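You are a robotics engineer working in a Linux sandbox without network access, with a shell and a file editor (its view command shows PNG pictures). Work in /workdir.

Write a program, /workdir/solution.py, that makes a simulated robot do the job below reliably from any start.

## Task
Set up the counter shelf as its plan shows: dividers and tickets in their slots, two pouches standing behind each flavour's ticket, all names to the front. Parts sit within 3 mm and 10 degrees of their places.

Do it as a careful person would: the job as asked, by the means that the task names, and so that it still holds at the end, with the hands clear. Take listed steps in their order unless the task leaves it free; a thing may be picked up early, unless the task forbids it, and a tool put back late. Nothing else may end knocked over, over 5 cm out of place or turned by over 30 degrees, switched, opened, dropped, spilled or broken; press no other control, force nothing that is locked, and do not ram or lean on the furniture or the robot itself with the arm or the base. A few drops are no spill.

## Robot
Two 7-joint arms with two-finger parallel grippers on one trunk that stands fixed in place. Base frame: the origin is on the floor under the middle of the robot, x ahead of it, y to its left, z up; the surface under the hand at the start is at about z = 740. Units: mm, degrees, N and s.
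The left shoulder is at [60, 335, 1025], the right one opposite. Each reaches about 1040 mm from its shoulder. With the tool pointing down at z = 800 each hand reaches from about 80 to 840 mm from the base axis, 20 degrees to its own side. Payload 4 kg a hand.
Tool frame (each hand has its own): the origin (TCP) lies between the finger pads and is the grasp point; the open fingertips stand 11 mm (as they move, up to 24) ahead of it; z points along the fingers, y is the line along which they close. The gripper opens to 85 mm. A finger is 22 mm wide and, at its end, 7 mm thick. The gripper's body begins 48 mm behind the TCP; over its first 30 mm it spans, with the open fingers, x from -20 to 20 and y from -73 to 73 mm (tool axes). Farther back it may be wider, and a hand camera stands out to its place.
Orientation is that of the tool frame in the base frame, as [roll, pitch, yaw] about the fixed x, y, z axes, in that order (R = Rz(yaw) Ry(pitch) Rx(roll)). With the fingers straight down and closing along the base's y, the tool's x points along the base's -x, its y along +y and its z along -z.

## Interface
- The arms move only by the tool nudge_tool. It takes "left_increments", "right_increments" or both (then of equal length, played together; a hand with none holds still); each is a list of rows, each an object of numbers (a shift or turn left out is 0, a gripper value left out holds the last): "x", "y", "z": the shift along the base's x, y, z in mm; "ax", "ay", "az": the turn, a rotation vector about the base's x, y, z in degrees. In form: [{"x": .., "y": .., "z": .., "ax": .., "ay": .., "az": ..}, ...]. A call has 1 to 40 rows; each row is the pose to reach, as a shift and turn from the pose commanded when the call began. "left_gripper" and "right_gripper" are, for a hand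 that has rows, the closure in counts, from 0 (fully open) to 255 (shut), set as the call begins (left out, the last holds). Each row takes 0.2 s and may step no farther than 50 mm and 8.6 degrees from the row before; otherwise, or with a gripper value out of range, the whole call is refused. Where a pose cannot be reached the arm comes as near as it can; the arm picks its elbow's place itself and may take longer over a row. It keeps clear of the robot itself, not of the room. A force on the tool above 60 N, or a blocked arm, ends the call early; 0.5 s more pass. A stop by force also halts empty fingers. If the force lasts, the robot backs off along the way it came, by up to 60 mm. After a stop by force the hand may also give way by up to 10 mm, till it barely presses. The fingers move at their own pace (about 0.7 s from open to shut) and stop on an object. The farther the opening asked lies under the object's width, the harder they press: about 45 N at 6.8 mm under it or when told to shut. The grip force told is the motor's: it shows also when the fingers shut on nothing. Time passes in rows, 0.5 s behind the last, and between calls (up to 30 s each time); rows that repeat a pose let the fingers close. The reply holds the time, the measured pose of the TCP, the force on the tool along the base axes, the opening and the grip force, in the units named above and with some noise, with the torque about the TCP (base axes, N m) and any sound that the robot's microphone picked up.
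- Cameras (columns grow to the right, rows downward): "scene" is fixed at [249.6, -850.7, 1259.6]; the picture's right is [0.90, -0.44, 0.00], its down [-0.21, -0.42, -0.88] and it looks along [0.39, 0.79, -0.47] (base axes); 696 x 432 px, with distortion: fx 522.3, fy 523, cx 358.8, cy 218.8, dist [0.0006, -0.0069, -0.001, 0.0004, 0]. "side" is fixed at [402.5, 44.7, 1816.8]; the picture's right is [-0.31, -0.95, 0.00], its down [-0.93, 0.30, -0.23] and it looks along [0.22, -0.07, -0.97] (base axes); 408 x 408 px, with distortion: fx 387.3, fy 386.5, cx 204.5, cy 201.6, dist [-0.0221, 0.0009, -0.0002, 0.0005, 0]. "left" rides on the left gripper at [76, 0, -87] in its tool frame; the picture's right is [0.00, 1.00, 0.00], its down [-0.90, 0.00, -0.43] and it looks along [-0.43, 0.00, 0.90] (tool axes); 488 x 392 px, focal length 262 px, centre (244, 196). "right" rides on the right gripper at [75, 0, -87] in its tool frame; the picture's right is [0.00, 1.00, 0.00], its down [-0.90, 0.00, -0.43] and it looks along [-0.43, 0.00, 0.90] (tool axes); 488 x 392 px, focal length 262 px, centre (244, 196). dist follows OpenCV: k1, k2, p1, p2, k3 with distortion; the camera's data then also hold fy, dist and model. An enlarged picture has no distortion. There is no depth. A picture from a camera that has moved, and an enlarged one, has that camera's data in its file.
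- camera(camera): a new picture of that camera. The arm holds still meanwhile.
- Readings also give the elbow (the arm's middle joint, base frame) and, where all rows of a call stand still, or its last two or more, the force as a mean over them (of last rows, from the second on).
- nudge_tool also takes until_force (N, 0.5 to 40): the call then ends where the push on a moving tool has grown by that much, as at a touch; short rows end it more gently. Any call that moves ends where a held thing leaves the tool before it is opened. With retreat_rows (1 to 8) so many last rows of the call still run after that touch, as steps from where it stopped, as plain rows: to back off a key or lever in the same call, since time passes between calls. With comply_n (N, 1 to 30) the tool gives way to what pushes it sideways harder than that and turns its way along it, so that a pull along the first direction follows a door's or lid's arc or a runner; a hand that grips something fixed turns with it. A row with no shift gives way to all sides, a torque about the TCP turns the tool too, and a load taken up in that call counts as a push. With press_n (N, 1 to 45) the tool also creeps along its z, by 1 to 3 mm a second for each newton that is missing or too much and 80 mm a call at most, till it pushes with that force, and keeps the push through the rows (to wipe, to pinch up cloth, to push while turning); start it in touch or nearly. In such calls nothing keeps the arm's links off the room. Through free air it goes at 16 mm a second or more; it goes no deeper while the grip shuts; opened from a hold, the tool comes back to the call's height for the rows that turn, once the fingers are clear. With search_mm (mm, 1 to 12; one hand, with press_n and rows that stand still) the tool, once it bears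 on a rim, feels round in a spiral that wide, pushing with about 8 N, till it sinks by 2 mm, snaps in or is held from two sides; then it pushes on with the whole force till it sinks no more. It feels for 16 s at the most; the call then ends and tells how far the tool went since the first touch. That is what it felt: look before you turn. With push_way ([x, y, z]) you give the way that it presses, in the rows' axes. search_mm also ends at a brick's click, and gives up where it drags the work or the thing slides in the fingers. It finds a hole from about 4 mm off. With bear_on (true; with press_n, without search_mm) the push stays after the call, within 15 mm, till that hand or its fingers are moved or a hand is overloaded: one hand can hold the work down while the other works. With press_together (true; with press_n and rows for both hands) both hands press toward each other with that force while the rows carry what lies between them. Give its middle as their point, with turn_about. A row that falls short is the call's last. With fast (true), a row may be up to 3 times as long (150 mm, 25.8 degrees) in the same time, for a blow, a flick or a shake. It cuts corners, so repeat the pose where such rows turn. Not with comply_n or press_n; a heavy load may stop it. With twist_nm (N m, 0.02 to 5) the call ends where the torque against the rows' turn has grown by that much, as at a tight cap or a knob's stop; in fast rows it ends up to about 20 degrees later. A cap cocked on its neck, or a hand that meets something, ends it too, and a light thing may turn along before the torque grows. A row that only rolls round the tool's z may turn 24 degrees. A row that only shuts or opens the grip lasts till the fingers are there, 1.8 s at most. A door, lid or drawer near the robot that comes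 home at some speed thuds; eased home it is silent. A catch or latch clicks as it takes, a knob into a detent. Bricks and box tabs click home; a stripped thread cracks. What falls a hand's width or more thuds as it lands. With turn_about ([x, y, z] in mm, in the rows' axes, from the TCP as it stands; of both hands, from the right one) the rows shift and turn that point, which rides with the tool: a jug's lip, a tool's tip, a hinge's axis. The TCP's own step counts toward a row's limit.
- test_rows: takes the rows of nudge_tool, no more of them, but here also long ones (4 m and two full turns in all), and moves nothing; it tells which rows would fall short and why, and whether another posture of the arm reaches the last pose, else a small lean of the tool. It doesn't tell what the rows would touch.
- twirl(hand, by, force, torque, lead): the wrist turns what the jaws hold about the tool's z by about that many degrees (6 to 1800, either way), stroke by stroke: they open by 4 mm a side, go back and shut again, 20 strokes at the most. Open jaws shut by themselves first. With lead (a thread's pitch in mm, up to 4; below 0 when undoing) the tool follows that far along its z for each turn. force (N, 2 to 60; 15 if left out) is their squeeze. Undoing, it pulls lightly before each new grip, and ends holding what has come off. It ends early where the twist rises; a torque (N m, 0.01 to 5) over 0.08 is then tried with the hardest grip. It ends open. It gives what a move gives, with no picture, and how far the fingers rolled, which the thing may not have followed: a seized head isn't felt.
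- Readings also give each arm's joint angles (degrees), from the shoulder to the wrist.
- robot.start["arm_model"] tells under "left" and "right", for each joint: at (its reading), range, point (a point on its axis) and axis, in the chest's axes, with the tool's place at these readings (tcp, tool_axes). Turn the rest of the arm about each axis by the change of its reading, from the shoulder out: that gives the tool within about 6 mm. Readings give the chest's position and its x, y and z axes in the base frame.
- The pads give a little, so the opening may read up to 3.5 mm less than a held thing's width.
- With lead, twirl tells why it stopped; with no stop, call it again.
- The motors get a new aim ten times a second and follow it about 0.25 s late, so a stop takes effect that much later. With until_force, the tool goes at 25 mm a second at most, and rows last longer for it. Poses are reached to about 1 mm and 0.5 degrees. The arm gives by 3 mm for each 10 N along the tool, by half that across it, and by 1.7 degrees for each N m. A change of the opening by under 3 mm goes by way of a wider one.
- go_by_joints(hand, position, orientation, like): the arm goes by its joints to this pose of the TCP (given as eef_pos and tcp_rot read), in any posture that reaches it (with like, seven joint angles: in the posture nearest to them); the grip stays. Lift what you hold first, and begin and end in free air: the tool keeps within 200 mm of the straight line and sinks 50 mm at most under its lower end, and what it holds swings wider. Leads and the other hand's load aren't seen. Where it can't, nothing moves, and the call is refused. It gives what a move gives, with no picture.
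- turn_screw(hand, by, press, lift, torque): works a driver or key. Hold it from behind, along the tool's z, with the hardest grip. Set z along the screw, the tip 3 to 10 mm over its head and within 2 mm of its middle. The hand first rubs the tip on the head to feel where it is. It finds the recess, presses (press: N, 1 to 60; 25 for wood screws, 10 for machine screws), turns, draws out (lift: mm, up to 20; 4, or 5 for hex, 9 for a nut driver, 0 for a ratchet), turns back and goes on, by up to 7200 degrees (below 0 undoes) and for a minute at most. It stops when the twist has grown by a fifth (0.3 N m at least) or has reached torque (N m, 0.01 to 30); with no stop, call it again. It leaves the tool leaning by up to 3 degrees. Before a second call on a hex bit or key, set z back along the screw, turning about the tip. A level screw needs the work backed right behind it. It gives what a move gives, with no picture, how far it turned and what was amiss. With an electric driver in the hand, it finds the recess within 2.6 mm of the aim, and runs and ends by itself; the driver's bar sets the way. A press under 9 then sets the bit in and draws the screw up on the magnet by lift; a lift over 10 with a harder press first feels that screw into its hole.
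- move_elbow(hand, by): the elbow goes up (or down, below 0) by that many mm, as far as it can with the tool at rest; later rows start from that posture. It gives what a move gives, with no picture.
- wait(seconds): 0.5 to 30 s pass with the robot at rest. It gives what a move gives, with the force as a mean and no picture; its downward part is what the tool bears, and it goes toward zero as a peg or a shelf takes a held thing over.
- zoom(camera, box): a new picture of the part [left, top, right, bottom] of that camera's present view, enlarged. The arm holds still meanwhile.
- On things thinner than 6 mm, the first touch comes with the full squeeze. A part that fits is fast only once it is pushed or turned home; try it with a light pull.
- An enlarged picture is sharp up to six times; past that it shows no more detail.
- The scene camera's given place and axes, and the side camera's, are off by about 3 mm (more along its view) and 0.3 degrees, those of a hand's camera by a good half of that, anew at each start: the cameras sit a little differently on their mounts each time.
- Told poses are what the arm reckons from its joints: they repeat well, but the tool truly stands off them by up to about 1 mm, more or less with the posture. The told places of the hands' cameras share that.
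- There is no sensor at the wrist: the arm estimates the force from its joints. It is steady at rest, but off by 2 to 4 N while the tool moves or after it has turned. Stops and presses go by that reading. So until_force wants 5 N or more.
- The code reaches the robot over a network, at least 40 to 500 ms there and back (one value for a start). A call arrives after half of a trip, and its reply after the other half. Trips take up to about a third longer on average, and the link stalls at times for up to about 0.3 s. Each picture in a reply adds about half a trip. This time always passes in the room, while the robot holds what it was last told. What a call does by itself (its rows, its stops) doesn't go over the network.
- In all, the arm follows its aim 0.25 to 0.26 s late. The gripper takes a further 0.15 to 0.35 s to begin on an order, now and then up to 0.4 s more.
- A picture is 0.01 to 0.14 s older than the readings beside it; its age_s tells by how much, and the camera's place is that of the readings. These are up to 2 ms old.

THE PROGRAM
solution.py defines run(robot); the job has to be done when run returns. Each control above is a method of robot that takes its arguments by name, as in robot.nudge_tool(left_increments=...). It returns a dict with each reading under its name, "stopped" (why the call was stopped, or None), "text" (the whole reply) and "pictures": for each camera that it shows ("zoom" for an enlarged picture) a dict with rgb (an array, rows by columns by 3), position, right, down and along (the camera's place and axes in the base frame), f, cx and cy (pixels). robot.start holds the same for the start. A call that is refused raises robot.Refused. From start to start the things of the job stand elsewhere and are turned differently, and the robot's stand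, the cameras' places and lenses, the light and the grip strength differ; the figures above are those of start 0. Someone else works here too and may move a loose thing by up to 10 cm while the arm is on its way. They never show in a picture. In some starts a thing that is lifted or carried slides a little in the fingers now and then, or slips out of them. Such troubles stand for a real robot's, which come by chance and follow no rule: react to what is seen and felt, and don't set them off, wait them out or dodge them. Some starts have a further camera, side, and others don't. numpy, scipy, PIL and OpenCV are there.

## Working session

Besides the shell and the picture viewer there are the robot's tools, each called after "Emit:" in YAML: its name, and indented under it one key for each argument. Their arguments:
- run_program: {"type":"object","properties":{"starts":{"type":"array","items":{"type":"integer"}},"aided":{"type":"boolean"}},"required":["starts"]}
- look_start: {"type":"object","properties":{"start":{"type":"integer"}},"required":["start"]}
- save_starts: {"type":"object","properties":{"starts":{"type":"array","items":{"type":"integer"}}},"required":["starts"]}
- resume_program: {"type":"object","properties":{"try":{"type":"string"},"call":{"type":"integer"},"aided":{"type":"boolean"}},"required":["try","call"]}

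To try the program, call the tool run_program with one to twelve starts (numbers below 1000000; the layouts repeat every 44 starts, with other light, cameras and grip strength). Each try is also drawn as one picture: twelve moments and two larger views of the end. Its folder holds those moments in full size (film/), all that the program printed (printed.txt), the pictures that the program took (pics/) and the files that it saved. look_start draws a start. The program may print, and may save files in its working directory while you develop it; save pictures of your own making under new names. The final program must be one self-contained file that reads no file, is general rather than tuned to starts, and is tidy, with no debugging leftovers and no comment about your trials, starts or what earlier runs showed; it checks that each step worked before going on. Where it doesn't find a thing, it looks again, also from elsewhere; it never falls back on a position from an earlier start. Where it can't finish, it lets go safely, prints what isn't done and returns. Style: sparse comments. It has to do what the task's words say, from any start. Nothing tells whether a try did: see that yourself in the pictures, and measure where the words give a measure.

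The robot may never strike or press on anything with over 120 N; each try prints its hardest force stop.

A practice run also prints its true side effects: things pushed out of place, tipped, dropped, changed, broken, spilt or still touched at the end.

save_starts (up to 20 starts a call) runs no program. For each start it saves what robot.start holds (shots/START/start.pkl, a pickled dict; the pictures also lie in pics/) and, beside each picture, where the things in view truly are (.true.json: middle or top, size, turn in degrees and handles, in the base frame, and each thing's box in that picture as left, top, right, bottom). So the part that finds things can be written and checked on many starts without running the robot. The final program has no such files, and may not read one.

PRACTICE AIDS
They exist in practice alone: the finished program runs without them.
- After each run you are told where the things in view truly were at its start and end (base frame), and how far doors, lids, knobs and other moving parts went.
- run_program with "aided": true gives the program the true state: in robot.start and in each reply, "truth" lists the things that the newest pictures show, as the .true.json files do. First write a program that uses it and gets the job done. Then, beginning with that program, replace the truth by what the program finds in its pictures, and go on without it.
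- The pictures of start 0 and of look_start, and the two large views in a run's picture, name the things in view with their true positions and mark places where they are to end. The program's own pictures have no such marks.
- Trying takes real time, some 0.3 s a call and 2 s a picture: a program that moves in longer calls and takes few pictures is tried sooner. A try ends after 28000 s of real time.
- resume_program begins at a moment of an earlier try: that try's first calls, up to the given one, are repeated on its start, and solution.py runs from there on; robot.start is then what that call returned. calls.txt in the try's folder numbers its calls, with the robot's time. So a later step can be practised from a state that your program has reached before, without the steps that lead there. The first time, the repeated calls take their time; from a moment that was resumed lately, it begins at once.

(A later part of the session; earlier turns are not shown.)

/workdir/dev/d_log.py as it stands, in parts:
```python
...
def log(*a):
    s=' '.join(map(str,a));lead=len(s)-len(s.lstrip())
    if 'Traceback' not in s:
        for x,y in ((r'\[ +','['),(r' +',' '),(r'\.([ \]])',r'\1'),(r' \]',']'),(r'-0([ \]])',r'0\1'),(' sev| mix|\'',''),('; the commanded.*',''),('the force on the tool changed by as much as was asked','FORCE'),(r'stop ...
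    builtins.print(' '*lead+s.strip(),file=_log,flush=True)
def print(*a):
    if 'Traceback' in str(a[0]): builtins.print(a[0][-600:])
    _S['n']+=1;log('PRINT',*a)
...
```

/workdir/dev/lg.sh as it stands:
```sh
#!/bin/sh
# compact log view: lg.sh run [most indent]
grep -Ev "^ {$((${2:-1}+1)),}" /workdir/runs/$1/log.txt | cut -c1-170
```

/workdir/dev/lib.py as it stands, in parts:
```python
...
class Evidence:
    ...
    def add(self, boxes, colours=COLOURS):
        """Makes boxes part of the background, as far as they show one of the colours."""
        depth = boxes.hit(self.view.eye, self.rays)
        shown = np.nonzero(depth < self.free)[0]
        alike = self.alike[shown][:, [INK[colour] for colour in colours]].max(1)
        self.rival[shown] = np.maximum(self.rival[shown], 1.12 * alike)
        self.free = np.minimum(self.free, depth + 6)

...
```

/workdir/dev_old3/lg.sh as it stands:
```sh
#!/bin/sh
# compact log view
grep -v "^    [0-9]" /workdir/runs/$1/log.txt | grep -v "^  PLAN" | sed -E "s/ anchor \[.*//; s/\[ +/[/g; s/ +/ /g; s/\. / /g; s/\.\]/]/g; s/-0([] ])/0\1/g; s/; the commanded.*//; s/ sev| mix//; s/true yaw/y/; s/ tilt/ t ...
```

Emit:
run_program:
  starts: [0,1,2,3,4,5,6,8]
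  aided: true

```text
start 0: the program ran to its end; ended at 2480 s after 1484 calls; force stops 0; side effects: none; picture: runs/012_start0/film.png
truly, at the start (base frame, mm): counter shelf frame middle [698.0, -70.0, 777.0], turned -90.0 degrees; row divider middle [546.0, -34.0, 766.0], turned -90.0 degrees; row divider middle [546.0, -70.0, 766.0], turned -90.0 degrees; row divider middle [546.0, -106.0, 766.0], turned -90.0 degrees; aloo sev ticket middle [522.0, -185.0, 766.0], turned -90.0 degrees; small aloo sev pouch middle [585.0, 323.0, 755.0], turned -88.0 degrees; small aloo sev pouch middle [677.0, -459.0, 796.0], turned 60.0 degrees; ratlami sev ticket middle [522.0, 45.0, 766.0], turned -90.0 degrees; small ratlami sev pouch middle [584.0, -352.0, 755.0], turned 79.0 degrees; small ratlami sev pouch middle [700.0, 211.0, 797.0], turned -102.0 degrees; gathiya ticket middle [570.0, -185.0, 766.0], turned -90.0 degrees; small gathiya pouch middle [580.0, 213.0, 754.0], turned 84.0 degrees; small gathiya pouch middle [702.0, -362.0, 796.0], turned 76.0 degrees; pudina mix ticket middle [570.0, 45.0, 766.0], turned -90.0 degrees; small pudina mix pouch middle [574.0, -449.0, 755.0], turned -93.0 degrees; small pudina mix pouch middle [723.0, 332.0, 796.0], turned -41.0 degrees
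truly, at the end (base frame, mm): counter shelf frame middle [698.0, -70.0, 777.0], turned -90.0 degrees; row divider middle [706.0, -70.0, 772.0], turned -91.0 degrees; row divider middle [708.0, 20.0, 772.0], turned -90.0 degrees; row divider middle [707.0, -160.0, 772.0], turned -90.0 degrees; aloo sev ticket middle [642.0, 64.0, 772.0], turned -90.0 degrees; small aloo sev pouch middle [728.0, 65.0, 806.0], turned -90.0 degrees; small aloo sev pouch middle [679.0, 64.0, 806.0], turned -89.0 degrees; ratlami sev ticket middle [642.0, -25.0, 772.0], turned -90.0 degrees; small ratlami sev pouch middle [348.0, 99.0, 793.0], turned -127.0 degrees; small ratlami sev pouch middle [725.0, -25.0, 807.0], turned -88.0 degrees; gathiya ticket middle [642.0, -114.0, 772.0], turned -90.0 degrees; small gathiya pouch middle [678.0, -115.0, 806.0], turned -92.0 degrees; small gathiya pouch middle [726.0, -115.0, 806.0], turned -90.0 degrees; pudina mix ticket middle [642.0, -204.0, 772.0], turned -90.0 degrees; small pudina mix pouch middle [678.0, -204.0, 806.0], turned -89.0 degrees; small pudina mix pouch middle [727.0, -203.0, 806.0], turned -90.0 degrees
VERDICT worst 46.8 1 bad: ratlami sev pouch

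start 1: the program ran to its end; ended at 2822 s after 1547 calls; force stops 0; side effects: pressed on wallx+ with the arm or base; picture: runs/012_start1/film.png
truly, at the start (base frame, mm): counter shelf frame middle [648.0, -120.0, 777.0], turned -90.0 degrees; row divider middle [496.0, -84.0, 766.0], turned -90.0 degrees; row divider middle [496.0, -120.0, 766.0], turned -90.0 degrees; row divider middle [496.0, -156.0, 766.0], turned -90.0 degrees; aloo sev ticket middle [472.0, -235.0, 766.0], turned -90.0 degrees; small aloo sev pouch middle [529.0, 262.0, 755.0], turned -86.0 degrees; small aloo sev pouch middle [639.0, -498.0, 796.0], turned -87.0 degrees; ratlami sev ticket middle [472.0, -5.0, 766.0], turned -90.0 degrees; small ratlami sev pouch middle [531.0, -388.0, 755.0], turned 80.0 degrees; small ratlami sev pouch middle [648.0, 154.0, 797.0], turned -100.0 degrees; gathiya ticket middle [520.0, -235.0, 766.0], turned -90.0 degrees; small gathiya pouch middle [529.0, 151.0, 754.0], turned 87.0 degrees; small gathiya pouch middle [648.0, -397.0, 796.0], turned 77.0 degrees; pudina mix ticket middle [520.0, -5.0, 766.0], turned -90.0 degrees; small pudina mix pouch middle [522.0, -485.0, 755.0], turned -92.0 degrees; small pudina mix pouch middle [648.0, 232.0, 796.0], turned -9.0 degrees
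truly, at the end (base frame, mm): counter shelf frame middle [648.0, -120.0, 777.0], turned -90.0 degrees; row divider middle [657.0, -120.0, 772.0], turned -90.0 degrees; row divider middle [657.0, -30.0, 772.0], turned -90.0 degrees; row divider middle [657.0, -210.0, 772.0], turned -90.0 degrees; aloo sev ticket middle [592.0, 16.0, 772.0], turned -90.0 degrees; small aloo sev pouch middle [629.0, 16.0, 806.0], turned -90.0 degrees; small aloo sev pouch middle [678.0, 15.0, 806.0], turned -92.0 degrees; ratlami sev ticket middle [592.0, -74.0, 772.0], turned -90.0 degrees; small ratlami sev pouch middle [302.0, 145.0, 751.0], turned 9.0 degrees; small ratlami sev pouch middle [676.0, -76.0, 807.0], turned -89.0 degrees; gathiya ticket middle [592.0, -165.0, 772.0], turned -90.0 degrees; small gathiya pouch middle [529.0, 151.0, 754.0], turned 87.0 degrees; small gathiya pouch middle [677.0, -165.0, 806.0], turned -91.0 degrees; pudina mix ticket middle [576.0, -209.0, 758.0], turned -88.0 degrees; small pudina mix pouch middle [522.0, -485.0, 755.0], turned -92.0 degrees; small pudina mix pouch middle [675.0, -255.0, 806.0], turned -92.0 degrees
VERDICT worst 50.7 4 bad: pudina mix ticket

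start 2: the program ran to its end; ended at 2528 s after 1547 calls; force stops 0; side effects: none; picture: runs/012_start2/film.png
truly, at the start (base frame, mm): counter shelf frame middle [698.0, -20.0, 777.0], turned -90.0 degrees; row divider middle [546.0, 16.0, 766.0], turned -90.0 degrees; row divider middle [546.0, -20.0, 766.0], turned -90.0 degrees; row divider middle [546.0, -56.0, 766.0], turned -90.0 degrees; aloo sev ticket middle [522.0, -135.0, 766.0], turned -90.0 degrees; small aloo sev pouch middle [579.0, 362.0, 755.0], turned -86.0 degrees; small aloo sev pouch middle [676.0, -391.0, 796.0], turned -80.0 degrees; ratlami sev ticket middle [522.0, 95.0, 766.0], turned -90.0 degrees; small ratlami sev pouch middle [555.0, -294.0, 755.0], turned 87.0 degrees; small ratlami sev pouch middle [698.0, 254.0, 797.0], turned -100.0 degrees; gathiya ticket middle [570.0, -135.0, 766.0], turned -90.0 degrees; small gathiya pouch middle [579.0, 251.0, 754.0], turned 87.0 degrees; small gathiya pouch middle [673.0, -289.0, 796.0], turned 84.0 degrees; pudina mix ticket middle [570.0, 95.0, 766.0], turned -90.0 degrees; small pudina mix pouch middle [558.0, -391.0, 755.0], turned -85.0 degrees; small pudina mix pouch middle [697.0, 357.0, 796.0], turned 96.0 degrees
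truly, at the end (base frame, mm): counter shelf frame middle [698.0, -20.0, 777.0], turned -90.0 degrees; row divider middle [707.0, -19.0, 772.0], turned -90.0 degrees; row divider middle [706.0, -109.0, 772.0], turned -90.0 degrees; row divider middle [707.0, 70.0, 772.0], turned -90.0 degrees; aloo sev ticket middle [642.0, 114.0, 772.0], turned -90.0 degrees; small aloo sev pouch middle [679.0, 116.0, 806.0], turned -90.0 degrees; small aloo sev pouch middle [726.0, 115.0, 806.0], turned -89.0 degrees; ratlami sev ticket middle [643.0, 24.0, 772.0], turned -90.0 degrees; small ratlami sev pouch middle [349.0, -177.0, 793.0], turned -49.0 degrees; small ratlami sev pouch middle [725.0, 24.0, 807.0], turned -90.0 degrees; gathiya ticket middle [642.0, -65.0, 772.0], turned -90.0 degrees; small gathiya pouch middle [678.0, -65.0, 806.0], turned -89.0 degrees; small gathiya pouch middle [726.0, -65.0, 806.0], turned -92.0 degrees; pudina mix ticket middle [643.0, -155.0, 772.0], turned -90.0 degrees; small pudina mix pouch middle [677.0, -154.0, 806.0], turned -92.0 degrees; small pudina mix pouch middle [726.0, -155.0, 806.0], turned -92.0 degrees
VERDICT worst 46.8 1 bad: ratlami sev pouch

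start 3: the program ran to its end; ended at 2724 s after 1447 calls; force stops 0; side effects: none; picture: runs/012_start3/film.png
truly, at the start (base frame, mm): counter shelf frame middle [648.0, -120.0, 777.0], turned -90.0 degrees; row divider middle [487.0, -100.0, 766.0], turned -92.0 degrees; row divider middle [486.0, -136.0, 766.0], turned -92.0 degrees; row divider middle [484.0, -172.0, 766.0], turned -92.0 degrees; aloo sev ticket middle [457.0, -250.0, 766.0], turned -92.0 degrees; small aloo sev pouch middle [529.0, 262.0, 755.0], turned -86.0 degrees; small aloo sev pouch middle [655.0, -496.0, 796.0], turned -87.0 degrees; ratlami sev ticket middle [466.0, -20.0, 766.0], turned -92.0 degrees; small ratlami sev pouch middle [546.0, -387.0, 755.0], turned 80.0 degrees; small ratlami sev pouch middle [648.0, 154.0, 797.0], turned -100.0 degrees; gathiya ticket middle [505.0, -252.0, 766.0], turned -92.0 degrees; small gathiya pouch middle [529.0, 151.0, 754.0], turned 87.0 degrees; small gathiya pouch middle [663.0, -395.0, 796.0], turned 77.0 degrees; pudina mix ticket middle [514.0, -22.0, 766.0], turned -92.0 degrees; small pudina mix pouch middle [538.0, -483.0, 755.0], turned -92.0 degrees; small pudina mix pouch middle [638.0, 269.0, 796.0], turned -113.0 degrees
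truly, at the end (base frame, mm): counter shelf frame middle [648.0, -120.0, 777.0], turned -90.0 degrees; row divider middle [657.0, -29.0, 772.0], turned -90.0 degrees; row divider middle [658.0, -120.0, 772.0], turned -90.0 degrees; row divider middle [658.0, -209.0, 772.0], turned -90.0 degrees; aloo sev ticket middle [592.0, 16.0, 772.0], turned -90.0 degrees; small aloo sev pouch middle [629.0, 16.0, 806.0], turned -89.0 degrees; small aloo sev pouch middle [677.0, 15.0, 806.0], turned -90.0 degrees; ratlami sev ticket middle [592.0, -75.0, 772.0], turned -90.0 degrees; small ratlami sev pouch middle [627.0, -76.0, 807.0], turned -91.0 degrees; small ratlami sev pouch middle [676.0, -76.0, 807.0], turned -89.0 degrees; gathiya ticket middle [593.0, -165.0, 772.0], turned -90.0 degrees; small gathiya pouch middle [629.0, -165.0, 806.0], turned -95.0 degrees; small gathiya pouch middle [676.0, -165.0, 806.0], turned -95.0 degrees; pudina mix ticket middle [592.0, -255.0, 772.0], turned -90.0 degrees; small pudina mix pouch middle [303.0, 53.0, 792.0], turned 48.0 degrees; small pudina mix pouch middle [676.0, -254.0, 806.0], turned -92.0 degrees
VERDICT worst 47.8 1 bad: pudina mix pouch

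start 4: the program ran to its end; ended at 1319 s after 729 calls; force stops 0; side effects: none; picture: runs/012_start4/film.png
truly, at the start (base frame, mm): counter shelf frame middle [648.0, 30.0, 777.0], turned -90.0 degrees; row divider middle [496.0, 66.0, 766.0], turned -90.0 degrees; row divider middle [496.0, 30.0, 766.0], turned -90.0 degrees; row divider middle [496.0, -6.0, 766.0], turned -90.0 degrees; aloo sev ticket middle [472.0, -85.0, 766.0], turned -90.0 degrees; small aloo sev pouch middle [529.0, 412.0, 755.0], turned -86.0 degrees; small aloo sev pouch middle [649.0, -336.0, 796.0], turned -45.0 degrees; ratlami sev ticket middle [472.0, 145.0, 766.0], turned -90.0 degrees; small ratlami sev pouch middle [534.0, -247.0, 755.0], turned 86.0 degrees; small ratlami sev pouch middle [648.0, 304.0, 797.0], turned -100.0 degrees; gathiya ticket middle [520.0, -85.0, 766.0], turned -90.0 degrees; small gathiya pouch middle [529.0, 301.0, 754.0], turned 87.0 degrees; small gathiya pouch middle [651.0, -245.0, 796.0], turned 83.0 degrees; pudina mix ticket middle [520.0, 145.0, 766.0], turned -90.0 degrees; small pudina mix pouch middle [534.0, -344.0, 755.0], turned -86.0 degrees; small pudina mix pouch middle [647.0, 407.0, 796.0], turned 96.0 degrees
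truly, at the end (base frame, mm): counter shelf frame middle [648.0, 30.0, 777.0], turned -90.0 degrees; row divider middle [658.0, 120.0, 772.0], turned -90.0 degrees; row divider middle [657.0, 30.0, 772.0], turned -90.0 degrees; row divider middle [657.0, -59.0, 772.0], turned -90.0 degrees; aloo sev ticket middle [592.0, 166.0, 772.0], turned -90.0 degrees; small aloo sev pouch middle [628.0, 165.0, 806.0], turned -92.0 degrees; small aloo sev pouch middle [677.0, 165.0, 806.0], turned -92.0 degrees; ratlami sev ticket middle [592.0, 74.0, 772.0], turned -90.0 degrees; small ratlami sev pouch middle [628.0, 75.0, 807.0], turned -90.0 degrees; small ratlami sev pouch middle [676.0, 74.0, 807.0], turned -91.0 degrees; gathiya ticket middle [593.0, -14.0, 772.0], turned -90.0 degrees; small gathiya pouch middle [628.0, -15.0, 806.0], turned -89.0 degrees; small gathiya pouch middle [677.0, -16.0, 806.0], turned -95.0 degrees; pudina mix ticket middle [593.0, -105.0, 772.0], turned -90.0 degrees; small pudina mix pouch middle [626.0, -104.0, 806.0], turned -93.0 degrees; small pudina mix pouch middle [675.0, -104.0, 806.0], turned -88.0 degrees
VERDICT worst 2.4 OK

start 5: the program ran to its end; ended at 2461 s after 1289 calls; force stops 0; side effects: none; picture: runs/012_start5/film.png
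truly, at the start (base frame, mm): counter shelf frame middle [698.0, -20.0, 777.0], turned -90.0 degrees; row divider middle [546.0, 16.0, 766.0], turned -90.0 degrees; row divider middle [546.0, -20.0, 766.0], turned -90.0 degrees; row divider middle [546.0, -56.0, 766.0], turned -90.0 degrees; aloo sev ticket middle [522.0, -135.0, 766.0], turned -90.0 degrees; small aloo sev pouch middle [579.0, 362.0, 755.0], turned -86.0 degrees; small aloo sev pouch middle [692.0, -424.0, 796.0], turned 10.0 degrees; ratlami sev ticket middle [522.0, 95.0, 766.0], turned -90.0 degrees; small ratlami sev pouch middle [582.0, -291.0, 755.0], turned 79.0 degrees; small ratlami sev pouch middle [698.0, 254.0, 797.0], turned -100.0 degrees; gathiya ticket middle [570.0, -135.0, 766.0], turned -90.0 degrees; small gathiya pouch middle [579.0, 251.0, 754.0], turned 87.0 degrees; small gathiya pouch middle [700.0, -302.0, 796.0], turned 76.0 degrees; pudina mix ticket middle [570.0, 95.0, 766.0], turned -90.0 degrees; small pudina mix pouch middle [572.0, -388.0, 755.0], turned -93.0 degrees; small pudina mix pouch middle [686.0, 361.0, 796.0], turned 179.0 degrees
truly, at the end (base frame, mm): counter shelf frame middle [698.0, -20.0, 777.0], turned -90.0 degrees; row divider middle [708.0, -20.0, 772.0], turned -90.0 degrees; row divider middle [707.0, -109.0, 772.0], turned -90.0 degrees; row divider middle [708.0, 70.0, 772.0], turned -90.0 degrees; aloo sev ticket middle [642.0, 115.0, 772.0], turned -90.0 degrees; small aloo sev pouch middle [679.0, 115.0, 806.0], turned -91.0 degrees; small aloo sev pouch middle [727.0, 117.0, 806.0], turned -90.0 degrees; ratlami sev ticket middle [642.0, 26.0, 772.0], turned -90.0 degrees; small ratlami sev pouch middle [333.0, 181.0, 793.0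], turned -134.0 degrees; small ratlami sev pouch middle [726.0, 25.0, 807.0], turned -91.0 degrees; gathiya ticket middle [642.0, -65.0, 772.0], turned -90.0 degrees; small gathiya pouch middle [677.0, -66.0, 806.0], turned -94.0 degrees; small gathiya pouch middle [726.0, -64.0, 806.0], turned -88.0 degrees; pudina mix ticket middle [642.0, -155.0, 772.0], turned -90.0 degrees; small pudina mix pouch middle [350.0, 157.0, 792.0], turned 46.0 degrees; small pudina mix pouch middle [724.0, -155.0, 806.0], turned -89.0 degrees
VERDICT worst 47.8 2 bad: ratlami sev pouch

start 6: the program ran to its end; ended at 2148 s after 1191 calls; force stops 0; side effects: none; picture: runs/012_start6/film.png
truly, at the start (base frame, mm): counter shelf frame middle [648.0, 80.0, 777.0], turned -90.0 degrees; row divider middle [490.0, 102.0, 766.0], turned -90.0 degrees; row divider middle [490.0, 66.0, 766.0], turned -90.0 degrees; row divider middle [490.0, 30.0, 766.0], turned -90.0 degrees; aloo sev ticket middle [466.0, -49.0, 766.0], turned -90.0 degrees; small aloo sev pouch middle [529.0, 461.0, 755.0], turned -86.0 degrees; small aloo sev pouch middle [650.0, -300.0, 796.0], turned -85.0 degrees; ratlami sev ticket middle [466.0, 181.0, 766.0], turned -90.0 degrees; small ratlami sev pouch middle [538.0, -194.0, 755.0], turned 82.0 degrees; small ratlami sev pouch middle [648.0, 354.0, 797.0], turned -100.0 degrees; gathiya ticket middle [514.0, -49.0, 766.0], turned -90.0 degrees; small gathiya pouch middle [529.0, 351.0, 754.0], turned 87.0 degrees; small gathiya pouch middle [656.0, -199.0, 796.0], turned 79.0 degrees; pudina mix ticket middle [514.0, 181.0, 766.0], turned -90.0 degrees; small pudina mix pouch middle [533.0, -290.0, 755.0], turned -90.0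 degrees; small pudina mix pouch middle [648.0, 456.0, 796.0], turned 96.0 degrees
truly, at the end (base frame, mm): counter shelf frame middle [648.0, 80.0, 777.0], turned -90.0 degrees; row divider middle [656.0, -10.0, 772.0], turned -90.0 degrees; row divider middle [657.0, 80.0, 772.0], turned -90.0 degrees; row divider middle [657.0, 170.0, 772.0], turned -90.0 degrees; aloo sev ticket middle [592.0, 214.0, 772.0], turned -90.0 degrees; small aloo sev pouch middle [629.0, 215.0, 806.0], turned -90.0 degrees; small aloo sev pouch middle [678.0, 214.0, 806.0], turned -91.0 degrees; ratlami sev ticket middle [592.0, 126.0, 772.0], turned -90.0 degrees; small ratlami sev pouch middle [628.0, 123.0, 807.0], turned -92.0 degrees; small ratlami sev pouch middle [675.0, 123.0, 807.0], turned -92.0 degrees; gathiya ticket middle [592.0, 35.0, 772.0], turned -90.0 degrees; small gathiya pouch middle [629.0, 36.0, 806.0], turned -92.0 degrees; small gathiya pouch middle [676.0, 35.0, 806.0], turned -90.0 degrees; pudina mix ticket middle [592.0, -55.0, 772.0], turned -90.0 degrees; small pudina mix pouch middle [296.0, 248.0, 792.0], turned 47.0 degrees; small pudina mix pouch middle [675.0, -55.0, 806.0], turned -89.0 degrees
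VERDICT worst 46.8 1 bad: pudina mix pouch

start 8: the program ran to its end; ended at 1871 s after 1216 calls; force stops 0; side effects: none; picture: runs/012_start8/film.png
truly, at the start (base frame, mm): counter shelf frame middle [748.0, -120.0, 777.0], turned -90.0 degrees; row divider middle [596.0, -84.0, 766.0], turned -90.0 degrees; row divider middle [596.0, -120.0, 766.0], turned -90.0 degrees; row divider middle [596.0, -156.0, 766.0], turned -90.0 degrees; aloo sev ticket middle [572.0, -235.0, 766.0], turned -90.0 degrees; small aloo sev pouch middle [629.0, 262.0, 755.0], turned -86.0 degrees; small aloo sev pouch middle [728.0, -508.0, 796.0], turned -83.0 degrees; ratlami sev ticket middle [572.0, -5.0, 766.0], turned -90.0 degrees; small ratlami sev pouch middle [611.0, -407.0, 755.0], turned 85.0 degrees; small ratlami sev pouch middle [748.0, 154.0, 797.0], turned -100.0 degrees; gathiya ticket middle [620.0, -235.0, 766.0], turned -90.0 degrees; small gathiya pouch middle [629.0, 151.0, 754.0], turned 87.0 degrees; small gathiya pouch middle [729.0, -407.0, 796.0], turned 81.0 degrees; pudina mix ticket middle [620.0, -5.0, 766.0], turned -90.0 degrees; small pudina mix pouch middle [610.0, -504.0, 755.0], turned -87.0 degrees; small pudina mix pouch middle [762.0, 228.0, 796.0], turned 162.0 degrees
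truly, at the end (base frame, mm): counter shelf frame middle [748.0, -120.0, 777.0], turned -90.0 degrees; row divider middle [756.0, -119.0, 772.0], turned -90.0 degrees; row divider middle [756.0, -209.0, 772.0], turned -90.0 degrees; row divider middle [758.0, -30.0, 772.0], turned -90.0 degrees; aloo sev ticket middle [693.0, 15.0, 772.0], turned -90.0 degrees; small aloo sev pouch middle [728.0, 15.0, 806.0], turned -91.0 degrees; small aloo sev pouch middle [776.0, 15.0, 806.0], turned -91.0 degrees; ratlami sev ticket middle [692.0, -75.0, 772.0], turned -90.0 degrees; small ratlami sev pouch middle [727.0, -76.0, 807.0], turned -90.0 degrees; small ratlami sev pouch middle [777.0, -76.0, 807.0], turned -91.0 degrees; gathiya ticket middle [693.0, -164.0, 772.0], turned -90.0 degrees; small gathiya pouch middle [729.0, -165.0, 806.0], turned -91.0 degrees; small gathiya pouch middle [776.0, -163.0, 806.0], turned -90.0 degrees; pudina mix ticket middle [693.0, -255.0, 772.0], turned -90.0 degrees; small pudina mix pouch middle [467.0, -36.0, 792.0], turned -132.0 degrees; small pudina mix pouch middle [775.0, -254.0, 806.0], turned -91.0 degrees
VERDICT worst 46.8 1 bad: pudina mix pouch
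```

```bash
cd /workdir/dev; for s in 0 1 2 3 4 5 6 8; do tail -1 ../runs/012_start$s/log.txt; done; ./lg.sh 012_start4 | head -100
```

```text
real 4219 cpu 797 robot 2475 pics 706 carries 25 prints 6 surveys 12
real 4922 cpu 1220 robot 2817 pics 720 carries 18 prints 4 surveys 15
real 4348 cpu 839 robot 2524 pics 732 carries 26 prints 3 surveys 12
real 4332 cpu 780 robot 2719 pics 658 carries 27 prints 9 surveys 11
real 2235 cpu 346 robot 1314 pics 304 carries 21 prints 0 surveys 2
real 3974 cpu 764 robot 2455 pics 604 carries 22 prints 2 surveys 10
real 3661 cpu 606 robot 2142 pics 542 carries 23 prints 2 surveys 8
real 3429 cpu 626 robot 1867 pics 556 carries 24 prints 3 surveys 7
SURVEY 4-34 t99 cpu 104 frame moved 2.8 missing []
CARRY divider l w3 [0 0 -100] to [-90 9 32] $0.5
 AT 34 [-36.2 -152.1 26] ERR [-0.2 -0.1 0] y-90 t0/0 e0.91 c0.81 a0.33 o0.0
 AT 42 [-89.9 10.2 32] ERR [0.1 0.2 0] y-90 t0/0 e0.82 c-0.06 a0.34 o0.0
CARRY divider l w3 [0 0 -100] to [0 9 32] $0.7
 AT 46 [-0.3 -151.5 26] ERR [-0.3 0.5 0] y-90 t0/0 e0.76 c0.54 a0.33 o0.0
 AT 54 [-0.2 9.5 32] ERR [-0.2 0.5 0] y-90 t0/0 e0.84 c-0.01 a0.31 o0.0
CARRY divider r w3 [0 0 -100] to [90 9 32] $0.5
 AT 58 [36.2 -157.9 26] ERR [0.2 -5.9 0] y-90 t0/0 e0.88 c0.87 a0.35 o0.0
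 AT 66 [89.5 9.7 32] ERR [0.5 0.7 0] y-90 t0/0 e0.83 c-0.09 a0.34 o0.0
CARRY aloo ticket l w3 [0 0 -100] to [-135 -56 32] $0.6
 AT 70 [114.7 -175.8 26] ERR [-0.3 0.2 0] y-90 t0/0 e0.96 c0.70 a0.14 o0.0
 AT 78 [-135.4 -55.8 32] ERR [0.6 0.2 0] y-90 t0/0 e0.97 c0.87 a0.15 o0.0
CARRY ratlami ticket l w3 [0 0 -100] to [-45 -56 32] $0.8
 AT 82 [-115.6 -176.4 26] ERR [-0.6 -0.4 0] y-90 t0/0 e0.64 c-0.05 a0.13 o0.0
 AT 90 [-43.7 -55.6 32] ERR [0.3 0.4 0] y-90 t0/0 e0.94 c0.83 a0.15 o0.0
CARRY gathiya ticket l w3 [0 0 -100] to [45 -56 32] $0.6
 AT 94 [115.7 -128 26] ERR [0.7 0 0] y-90 t0/0 e0.97 c0.81 a0.16 o0.0
 AT 102 [44.7 -55.5 32] ERR [0.7 -0.5 0] y-90 t0/0 e0.97 c0.85 a0.16 o0.0
CARRY pudina ticket r w3 [0 0 -100] to [135 -56 32] $0.7
 AT 106 [-114.3 -127 26] ERR [0.7 1 0] y-90 t0/0 e0.76 c0.15 a0.17 o0.0
 AT 114 [135.3 -56.7 32] ERR [0.3 -1.7 0] y-90 t0/0 e0.73 c-0.11 a0.15 o0.0
CARRY aloo pouch r w68 [0 57 -82] to [-135 29 66] $1.0
 AT 118 [365.3 3.5 56.2] ERR [-0.7 2.5 0.2] y-45 t0/0 e0.59 c0.40 a0.28 o0.1
 AT 126 [-134.5 29.4 66.3] ERR [0.5 0.4 0.3] y-92 t0/0 e0.74 c0.19 a0.28 o0.0
CARRY ratlami pouch l w68 [0 9 -100] to [-45 29 66] $1.3
 AT 130 [-273.3 0 56.3] ERR [0.7 0 -0.7] y-100 t0/0 e0.69 c0.15 a0.32 o0.1
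 AT 138 [-44 28.7 66.3] ERR [0 0.7 -0.7] y-91 t0/0 e0.71 c0.27 a0.36 o0.0
CARRY gathiya pouch r w68 [0 0 -100] to [-82 -286 52] $4.8
 AT 142 [275 3.7 56.3] ERR [0 0.7 0.3] y83 t0/0 e0.78 c0.58 a0.42 o0.1
 AT 150 [-82.2 -285.8 52.3] ERR [0.8 0.2 0.3] y28 t0/0 e0.68 c0.40 a0.44 o0.1
CARRY gathiya pouch r w68 [0 17 -98] to [45 29 66] $1.4
 AT 154 [-84.7 -285.5 52.3] ERR [-1.7 0.5 0.3] y28 t0/0 e0.62 c0.36 a0.37 o0.1
 AT 162 [46.2 29.8 66.3] ERR [0.2 0.8 0.3] y-95 t0/0 e0.69 c0.33 a0.35 o0.0
CARRY pudina pouch l w68 [0 9 -100] to [-82 -286 52] $5.0
 AT 166 [-377.6 -1.7 56.3] ERR [-0.6 -0.7 0.3] y96 t0/0 e0.62 c0.34 a0.42 o0.1
 AT 174 [-81.5 -286.6 52.3] ERR [-0.5 -0.6 0.3] y30 t0/0 e0.66 c-0.05 a0.52 o0.1
CARRY pudina pouch r w68 [0 9 -100] to [135 29 66] $1.6
 AT 178 [-84.2 -286.3 52.3] ERR [-3.2 -0.3 0.3] y30 t0/0 e0.60 c0.21 a0.41 o0.1
 AT 186 [134.5 28 66.3] ERR [0.5 1 0.3] y-88 t0/0 e0.63 c0.17 a0.33 o0.0
CARRY aloo pouch l w64 [0 94 -34] to [168 -345 52] $7.4
 AT 190 [-381.4 -119.7 15.9] up [0 -99 -14] ERR [0.6 -0.7 0.9] y-86 t98/98 e0.70 c0.54 a0.55 o0.1
 AT 198 [168.2 -345.5 52.3] ERR [-0.8 1.5 0.3] y130 t0/0 e0.57 c-0.04 a0.48 o0.1
CARRY aloo pouch l w68 [0 0 -100] to [-135 -20 66] $0.5
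 AT 202 [168.4 -345.3 52.3] ERR [-0.6 1.7 0.3] y130 t0/0 e0.51 c0.40 a0.31 o0.1
 AT 210 [-135.8 -20.6 66.3] ERR [-0.8 -0.6 0.3] y-92 t0/0 e0.75 c0.22 a0.36 o0.0
CARRY ratlami pouch r w64 [0 -94 -34] to [-172 -346 52] $7.2
 AT 214 [278.7 -109.3 16.7] up [0 99 -14] ERR [1.7 4.7 1.7] y86 t98/98 e0.52 c0.64 a0.56 o0.1
 AT 222 [-174.5 -349.2 52.3] ERR [0.5 0.8 -0.7] y-130 t0/0 e0.47 c-0.34 a0.47 o0.1
CARRY ratlami pouch r w68 [0 26 -97] to [-45 -20 66] $1.0
 AT 226 [-174.4 -349.7 52.3] ERR [0.6 0.3 -0.7] y-130 t0/0 e0.43 c-0.35 a0.20 o0.1
 AT 234 [-45.3 -19.9 66.3] ERR [-0.3 0.1 -0.7] y-90 t0/0 e0.63 c0.02 a0.32 o0.0
CARRY gathiya pouch l w64 [0 -94 -34] to [168 -345 52] $7.8
 AT 238 [-271.1 -118.3 16.1] up [0 99 -14] ERR [-0.1 0.7 2.1] y87 t100/98 e0.55 c0.67 a0.55 o0.1
 AT 246 [168.2 -343.7 52.3] ERR [1.2 1.3 0.3] y-50 t0/0 e0.58 c-0.04 a0.46 o0.1
CARRY gathiya pouch l w68 [0 9 -100] to [45 -20 66] $1.0
 AT 250 [168.3 -343 52.3] ERR [1.3 2 0.3] y-50 t0/0 e0.46 c-0.18 a0.26 o0.1
 AT 258 [44.9 -19.1 66.3] ERR [-0.1 0.9 0.3] y-89 t0/0 e0.70 c-0.07 a0.36 o0.0
CARRY pudina pouch r w64 [0 94 -34] to [-172 -346 52] $8.3
 AT 262 [375.5 -111.4 13.6] up [0 -99 -14] ERR [1.5 2.6 -1.4] y-86 t97/98 e0.62 c0.12 a0.55 o0.1
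 AT 270 [-171.4 -343.8 52.3] ERR [0.6 1.2 0.3] y49 t0/0 e0.57 c-0.19 a0.45 o0.1
CARRY pudina pouch r w68 [0 0 -100] to [135 -20 66] $1.2
 AT 274 [-173.1 -344.6 52.3] ERR [-1.1 0.4 0.3] y49 t0/0 e0.47 c0.05 a0.32 o0.1
 AT 282 [134.3 -19.6 66.3] ERR [0.3 2.4 0.3] y-93 t0/0 e0.62 c0.02 a0.36 o0.0
SURVEY 286-304 t1314 cpu 13 frame moved 0.4 missing []
VERDICT worst 2.4 OK
real 2235 cpu 346 robot 1314 pics 304 carries 21 prints 0 surveys 2
```

```bash
cd /workdir/dev && cat > odd.py <<'E'
# non-routine lines of logs
import sys,re
for n in sys.argv[1:]:
    L=[l.rstrip() for l in open(f'/workdir/runs/{n}/log.txt') if not l.startswith('  ')];print('==',n);keep=set()
    for i,l in enumerate(L):
        if not l.startswith(('CARRY',' AT','real')) and i:
            keep.add(i)
            if l.startswith('PRINT'):
                k=i-1
                while L[k].startswith(' AT'): keep.add(k);k-=1
                if L[k].startswith('CARRY'): keep.add(k)
    prev=None
    for i in sorted(keep):
        l=re.sub(r' [0-9.]+s$','',L[i]);l=re.sub(r' cpu \d+| a0\.\d+| missing \[\]','',l).replace('frame moved','fm')
        if l!=prev: print(l[:150])
        prev=l
E
python3 odd.py 012_start0 012_start2 012_start6
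```

```text
== 012_start0
CARRY pudina ticket r w3 [0 0 -100] to [135 -56 32] $0.6
 AT 106 [-117.2 -128.5 26] ERR [-2.2 -0.5 0] y-90 t0/0 e0.69 c0.26 o0.0
PRINT right hand: row 1: the held thing left the tool
 CONFIRM 114+12 rack [-0.6 -153.7 8] e0.63 c0.58 a1.69 o0.0
 CONFIRM 114+12 tray [336.8 -68 5] e0.96 c0.59 o0.0
 CONFIRM 114+12 ratlami pouch [279.2 -116.7 16.7] up [0 99 -14] ERR [-2.8 -2.7 1.7] y79 t98/98 e0.77 c0.68 o0.1
 CONFIRM 114+12 aloo pouch [-395 -111.2 15.9] up [0 -99 -14] ERR [-2 1.8 0.9] y-88 t98/98 e0.75 c0.52 o0.1
 CONFIRM 114+24 tray [335.8 -71.1 5] e0.75 c0.77 o0.0
 CONFIRM 114+24 ratlami pouch [283 -115.6 16.7] up [0 99 -14] ERR [1 -1.6 1.7] y79 t98/98 e0.78 c0.84 a1.58 o0.1
 CONFIRM 114+24 aloo pouch [-393.8 -112.5 15.9] up [0 -99 -14] ERR [-0.8 0.5 0.9] y-88 t98/98 e0.77 c0.68 a1.40 o0.1
 FIND 114+24 pudina ticket [-109.6 -128.1 26] ERR [-1.6 0.9 0] y-89 t0/0 e0.72 c0.22 a1.51 o0.0
SURVEY 110-140 t538 fm 0.5
CARRY aloo pouch r w68 [0 0 -100] to [-79 -289 52] $3.9
 AT 160 [388.7 -22 56.2] ERR [-0.3 -1 0.2] y60 t0/0 e0.72 c0.47 o0.1
PRINT right hand: row 8: the held thing left the tool
 CONFIRM 170+12 tray [336.7 -68.5 5] e0.97 c0.56 o0.0
 CONFIRM 170+12 ratlami pouch [279.3 -116.6 16.7] up [0 99 -14] ERR [-2.7 -2.6 1.7] y79 t98/98 e0.76 c0.64 o0.1
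 CONFIRM 170+24 tray [335.8 -71.4 5] e0.75 c0.78 o0.0
 CONFIRM 170+24 ratlami pouch [282.9 -115.6 16.7] up [0 99 -14] ERR [0.9 -1.6 1.7] y79 t98/98 e0.79 c0.83 a1.58 o0.1
 FIND 170+24 aloo pouch [-132.4 -243.8 11.9] up [0 100 -8] ERR [0.6 0.2 -1.1] y149 t94/94 e0.85 c0.59 a2.41 o0.3
SURVEY 166-196 t718 fm 0.2
 CONFIRM 206+2 aloo pouch LOST [-393 -113 15] y-88 t98 [81 -347 52] y-51 t0 e0.04 c-1.00 o0.2
 CONFIRM 212+12 tray [336.7 -68.5 5] e0.97 c0.56 o0.0
 CONFIRM 212+12 ratlami pouch [279 -116.4 16.7] up [0 99 -14] ERR [-3 -2.4 1.7] y79 t98/98 e0.76 c0.64 o0.1
 CONFIRM 212+12 aloo pouch [-394.8 -111 15.9] up [0 -99 -14] ERR [-1.8 2 0.9] y-88 t98/98 e0.77 c0.58 o0.1
 CONFIRM 212+24 tray [336 -71.3 5] e0.76 c0.77 o0.0
 CONFIRM 212+24 pudina ticket [133.8 -54.7 32] ERR [-0.2 1.3 0] y-90 t0/0 e0.61 c-0.13 a1.16 o0.0
 CONFIRM 212+24 ratlami pouch [283 -115.6 16.7] up [0 99 -14] ERR [1 -1.6 1.7] y79 t98/98 e0.78 c0.84 a1.57 o0.1
 CONFIRM 212+24 aloo pouch [-393.9 -112.2 15.9] up [0 -99 -14] ERR [-0.9 0.8 0.9] y-88 t98/98 e0.76 c0.67 a1.41 o0.1
SURVEY 208-250 t916 fm 0.2 missing [aloo pouch]
CARRY aloo pouch l w58 [0 98 17] to [80 -350 12] up [0 -99 -14] $11.5
 AT 250 [-394.1 -112.3 15.9] up [0 -99 -14] ERR [-1.1 0.7 0.9] y-88 t98/98 e0.69 c0.53 o0.1
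PRINT left hand: row 23: the held thing left the tool
 CONFIRM 258+12 tray [336.6 -68.6 5] e0.96 c0.56 o0.0
 CONFIRM 258+12 ratlami pouch [279.2 -116.7 16.7] up [0 99 -14] ERR [-2.8 -2.7 1.7] y79 t98/98 e0.77 c0.64 o0.1
 CONFIRM 258+24 tray [335.8 -71.7 5] e0.75 c0.77 o0.0
 CONFIRM 258+24 ratlami pouch [282.9 -115.8 16.7] up [0 99 -14] ERR [0.9 -1.8 1.7] y79 t98/98 e0.78 c0.83 a1.59 o0.1
 FIND 258+24 aloo pouch [145.5 -410.8 11.4] up [0 99 -14] ERR [-2.5 -0.8 0.4] y-42 t99/98 e0.82 c0.57 a1.05 o0.1
 FIND 258+24 aloo pouch [32.3 -276 11.9] up [0 -99 -14] ERR [1.3 0 0.9] y-56 t98/98 e0.80 c0.58 a1.87 o0.1
SURVEY 254-284 t1014 fm 0.3
CARRY aloo pouch l w68 [0 0 -100] to [-135 -20 66] $1.0
 AT 356 [168.6 -348.1 52.2] ERR [-0.4 -2.1 0.2] y-30 t0/0 e0.57 c0.03 o0.1
PRINT left hand: row 17: the held thing left the tool
 CONFIRM 364+12 tray [336.8 -68.6 5] e0.96 c0.72 o0.0
 CONFIRM 364+12 ratlami pouch [279.7 -116.3 16.7] up [0 99 -14] ERR [-2.3 -2.3 1.7] y79 t98/98 e0.77 c0.67 o0.1
 CONFIRM 364+24 ratlami pouch [283.2 -115.8 16.7] up [0 99 -14] ERR [1.2 -1.8 1.7] y79 t98/98 e0.76 c0.81 a1.59 o0.1
 FIND 364+24 aloo pouch [-7.7 -155.8 69.7] up [1 1 100] ERR [0.3 -0.8 -0.3] y-85 t0/1 e0.67 c0.30 a1.56 o0.2
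SURVEY 360-390 t1446 fm 0.4
CARRY aloo pouch l w68 [0 17 -98] to [-135 -20 66] $0.4
 AT 390 [-280.2 -252.5 70.1] up [48 88 4] ERR [-272.2 -97.5 0.1] y-85 t0/88 e0.80 c0.89 o0.5
PRINT the aloo pouch needs another grasp
 CONFIRM 392+2 aloo pouch LOST [-135 30 66] y-90 t0 [-8 -155 70] y-85 t0 e0.05 c-0.88 o0.5
 CONFIRM 398+12 ratlami pouch [280.2 -116.4 16.7] up [0 99 -14] ERR [-1.8 -2.4 1.7] y79 t98/98 e0.76 c0.66 o0.1
 CONFIRM 398+24 tray [335.8 -71.2 5] e0.76 c0.83 o0.0
 CONFIRM 398+24 ratlami pouch [283 -116.1 16.7] up [0 99 -14] ERR [1 -2.1 1.7] y79 t98/98 e0.78 c0.85 a1.56 o0.1
 FIND 398+24 aloo pouch [-7.9 -155.8 69.8] up [1 1 100] ERR [0.1 -0.8 -0.2] y-85 t0/1 e0.66 c0.31 a1.54 o0.2
SURVEY 394-424 t1537 fm 0.5
 CONFIRM 446+2 ratlami pouch LOST [-169 -350 53] y-127 t0 [-45 27 67] y-88 t0 e0.48 c-0.38 o0.1
 CONFIRM 452+12 tray [337 -68.3 5] e0.92 c0.83 o0.0
 CONFIRM 452+36 tray [335.9 -70.8 5] e0.75 c0.90 a2.24 o0.0
SURVEY 448-490 t1774 fm 1.7 missing [ratlami pouch]
SURVEY 538-580 t2098 fm 1.8 missing [ratlami pouch]
SURVEY 580-622 t2225 fm 0.4 missing [ratlami pouch]
SURVEY 622-664 t2348 fm 0.6 missing [ratlami pouch]
SURVEY 664-706 t2475 fm 1.8 missing [ratlami pouch]
PRINT not done: ratlami pouch
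VERDICT worst 46.8 1 bad: ratlami pouch
== 012_start2
CARRY pudina ticket r w3 [0 0 -100] to [135 -56 32] $0.8
 AT 106 [-39.7 -105.1 38] up [100 0 0] ERR [76.3 22.9 12] y-90 t0/90 e0.98 c0.57 o0.2
PRINT the pudina ticket needs another grasp
 CONFIRM 108+2 pudina ticket LOST [-116 -128 26] y-90 t0 e0.06 c-0.99 o0.2
 CONFIRM 114+12 rack [-0.8 -154.3 8] e0.62 c0.60 a1.71 o0.0
 CONFIRM 114+12 pudina pouch [369.8 -139.4 13.6] up [0 -99 -14] ERR [-1.2 0.6 -1.4] y-85 t97/98 e0.71 c0.31 o0.1
 CONFIRM 114+24 ratlami pouch [275.7 -142.8 16.7] up [0 99 -14] ERR [1.7 0.2 1.7] y87 t98/98 e0.65 c0.81 a1.75 o0.1
 CONFIRM 114+24 aloo pouch [371.2 -22.1 56.3] ERR [0.2 -0.1 0.3] y-80 t0/0 e0.81 c0.53 o0.1
 FIND 114+24 pudina ticket [-115.5 -127.6 26] ERR [0.5 0.4 0] y-90 t0/0 e0.70 c0.30 a1.43 o0.0
SURVEY 110-140 t516 fm 1.1
 CONFIRM 150+2 pudina ticket LOST [135 -55 32] y-90 t0 e0.25 c-0.58 o0.5
 CONFIRM 156+12 ratlami pouch [274.7 -143.9 16.7] up [0 99 -14] ERR [0.7 -0.9 1.7] y87 t98/98 e0.56 c0.64 o0.1
 CONFIRM 156+24 ratlami pouch [275.5 -142.8 16.7] up [0 99 -14] ERR [1.5 0.2 1.7] y87 t98/98 e0.66 c0.82 a1.76 o0.1
 FIND 156+24 pudina ticket [135.5 -54 32] ERR [0.5 1 0] y-90 t0/0 e0.63 c-0.07 a1.16 o0.0
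SURVEY 152-182 t632 fm 0.5
 CONFIRM 288+2 ratlami pouch LOST [-187 -350 53] y-126 t0 [-44 27 67] y-90 t0 e0.34 c-0.46 o0.1
SURVEY 290-332 t1205 fm 0.6 missing [ratlami pouch]
FRAME 4.2
 CONFIRM 360+12 rack [-4.2 -156.6 8] e0.59 c0.67 a1.64 o0.0
 CONFIRM 360+12 tray [-328.9 -69.3 5] e0.88 c0.91 o0.0
 CONFIRM 360+12 pudina pouch [367.9 -142.3 13.6] up [0 -99 -14] ERR [-3.1 -2.3 -1.4] y-85 t97/98 e0.64 c0.30 o0.1
 CONFIRM 360+24 tray [321.2 -91.2 5] e0.67 c0.90 a1.41 o0.0
 CONFIRM 360+24 pudina pouch [371.7 -141.7 13.6] up [0 -99 -14] ERR [0.7 -1.7 -1.4] y-85 t97/98 e0.66 c0.37 a1.49 o0.1
SURVEY 356-398 t1439 fm 8.6 missing [ratlami pouch]
CARRY gathiya pouch r w68 [0 17 -98] to [45 -20 66] $0.4
 AT 398 [180.6 83.1 12.1] up [0 99 -14] ERR [135.6 55.1 -53.9] y-92 t0/98 e0.91 c0.76 o0.4
PRINT the gathiya pouch needs another grasp
 CONFIRM 400+2 gathiya pouch LOST [47 -19 66] y-97 t0 [45 28 66] y-92 t0 e0.18 c-0.94 o0.4
 FIND 406+24 gathiya pouch [47.9 -18.4 66.2] ERR [0.9 0.6 0.2] y-97 t0/0 e0.67 c0.03 a2.96 o0.0
 CONFIRM 406+36 rack [-1.6 -155.2 8] e0.58 c0.71 a5.39 o0.0
SURVEY 402-444 t1599 fm 0.6 missing [ratlami pouch]
 NOPLAN gathiya pouch True None
 NOPLAN gathiya pouch False None
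 NOPLAN gathiya pouch True None
 NOPLAN gathiya pouch False None
 NOPLAN gathiya pouch True None
 NOPLAN gathiya pouch False None
 NOPLAN gathiya pouch True None
 NOPLAN gathiya pouch False None
 NOPLAN gathiya pouch True None
 NOPLAN gathiya pouch False None
 NOPLAN gathiya pouch True None
 NOPLAN gathiya pouch False None
 CONFIRM 484+12 gathiya pouch LOST [47 -17 66] y-104 t0 [45 28 66] y-92 t0 e0.53 c-0.14 a1.93 o2.0
 FIND 484+24 ratlami pouch [-248.4 -416.5 12.7] up [0 99 -14] ERR [-1.4 -0.5 1.7] y-133 t98/98 e0.63 c0.58 o0.1
 FIND 484+24 gathiya pouch [47 -17.7 66.2] ERR [0 -0.7 0.2] y-104 t0/0 e0.65 c0.05 a2.95 o0.1
SURVEY 480-510 t1810 fm 0.5
FRAME 4.4
 CONFIRM 526+12 gathiya pouch [45 28.3 66.2] ERR [0 0.3 0.2] y-92 t0/0 e0.71 c0.16 a1.42 o0.0
SURVEY 522-540 t1919 fm 0.6
 CONFIRM 562+2 ratlami pouch LOST [157 -349 53] y-49 t0 [-44 27 67] y-90 t0 e0.45 c-0.25 o0.1
SURVEY 564-606 t2143 fm 0.7 missing [ratlami pouch]
SURVEY 606-648 t2266 fm 0.7 missing [ratlami pouch]
SURVEY 648-690 t2389 fm 0.7 missing [ratlami pouch]
SURVEY 690-732 t2524 fm 0.3 missing [ratlami pouch]
PRINT not done: ratlami pouch
VERDICT worst 46.8 1 bad: ratlami pouch
== 012_start6
FRAME 4.6
 CONFIRM 154+12 gathiya pouch [-267.2 -121 16.1] up [0 99 -14] ERR [3.8 -2 2.1] y87 t100/98 e0.74 c0.81 o0.1
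SURVEY 150-168 t686 fm 0.4
 CONFIRM 214+2 pudina pouch LOST [370 -115 15] y-90 t97 [80 -293 52] y32 t0 e0.02 c-1.00 o0.2
 CONFIRM 220+24 gathiya pouch [-270.9 -121.1 16.1] up [0 99 -14] ERR [0.1 -2.1 2.1] y87 t100/98 e0.76 c0.87 a1.62 o0.1
 FIND 220+24 pudina pouch [81.1 -292.2 52.3] ERR [1.1 0.8 0.3] y32 t0/0 e0.64 c0.24 a1.30 o0.1
SURVEY 216-246 t974 fm 0.5
CARRY ratlami pouch r w64 [0 -94 -34] to [-170 -294 52] $7.2
 AT 282 [274.7 -107.3 16.7] up [0 99 -14] ERR [0.7 2.7 1.7] y82 t98/98 e0.53 c0.61 o0.1
PRINT the ratlami pouch sits wrongly in the fingers
 CONFIRM 300+12 gathiya pouch [-268.1 -121.6 16.1] up [0 99 -14] ERR [2.9 -2.6 2.1] y87 t100/98 e0.76 c0.82 o0.1
SURVEY 296-314 t1256 fm 0.2
 CONFIRM 372+2 pudina pouch LOST [-168 -352 52] y47 t0 [135 27 66] y-89 t0 e0.03 c-0.93 o0.2
 CONFIRM 378+12 tray [325.7 -58.1 5] e0.94 c0.94 o0.0
SURVEY 374-416 t1686 fm 0.6 missing [pudina pouch]
 CONFIRM 420+36 tray [325.3 -61.2 5] e0.76 c0.95 a3.03 o0.0
SURVEY 416-458 t1834 fm 0.5 missing [pudina pouch]
 CONFIRM 462+12 tray [325.7 -57.8 5] e0.92 c0.92 o0.0
 CONFIRM 462+36 tray [325.3 -61.4 5] e0.79 c0.95 a3.04 o0.0
SURVEY 458-500 t1994 fm 0.3 missing [pudina pouch]
SURVEY 500-542 t2142 fm 0.3 missing [pudina pouch]
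PRINT not done: pudina pouch
VERDICT worst 46.8 1 bad: pudina pouch
```

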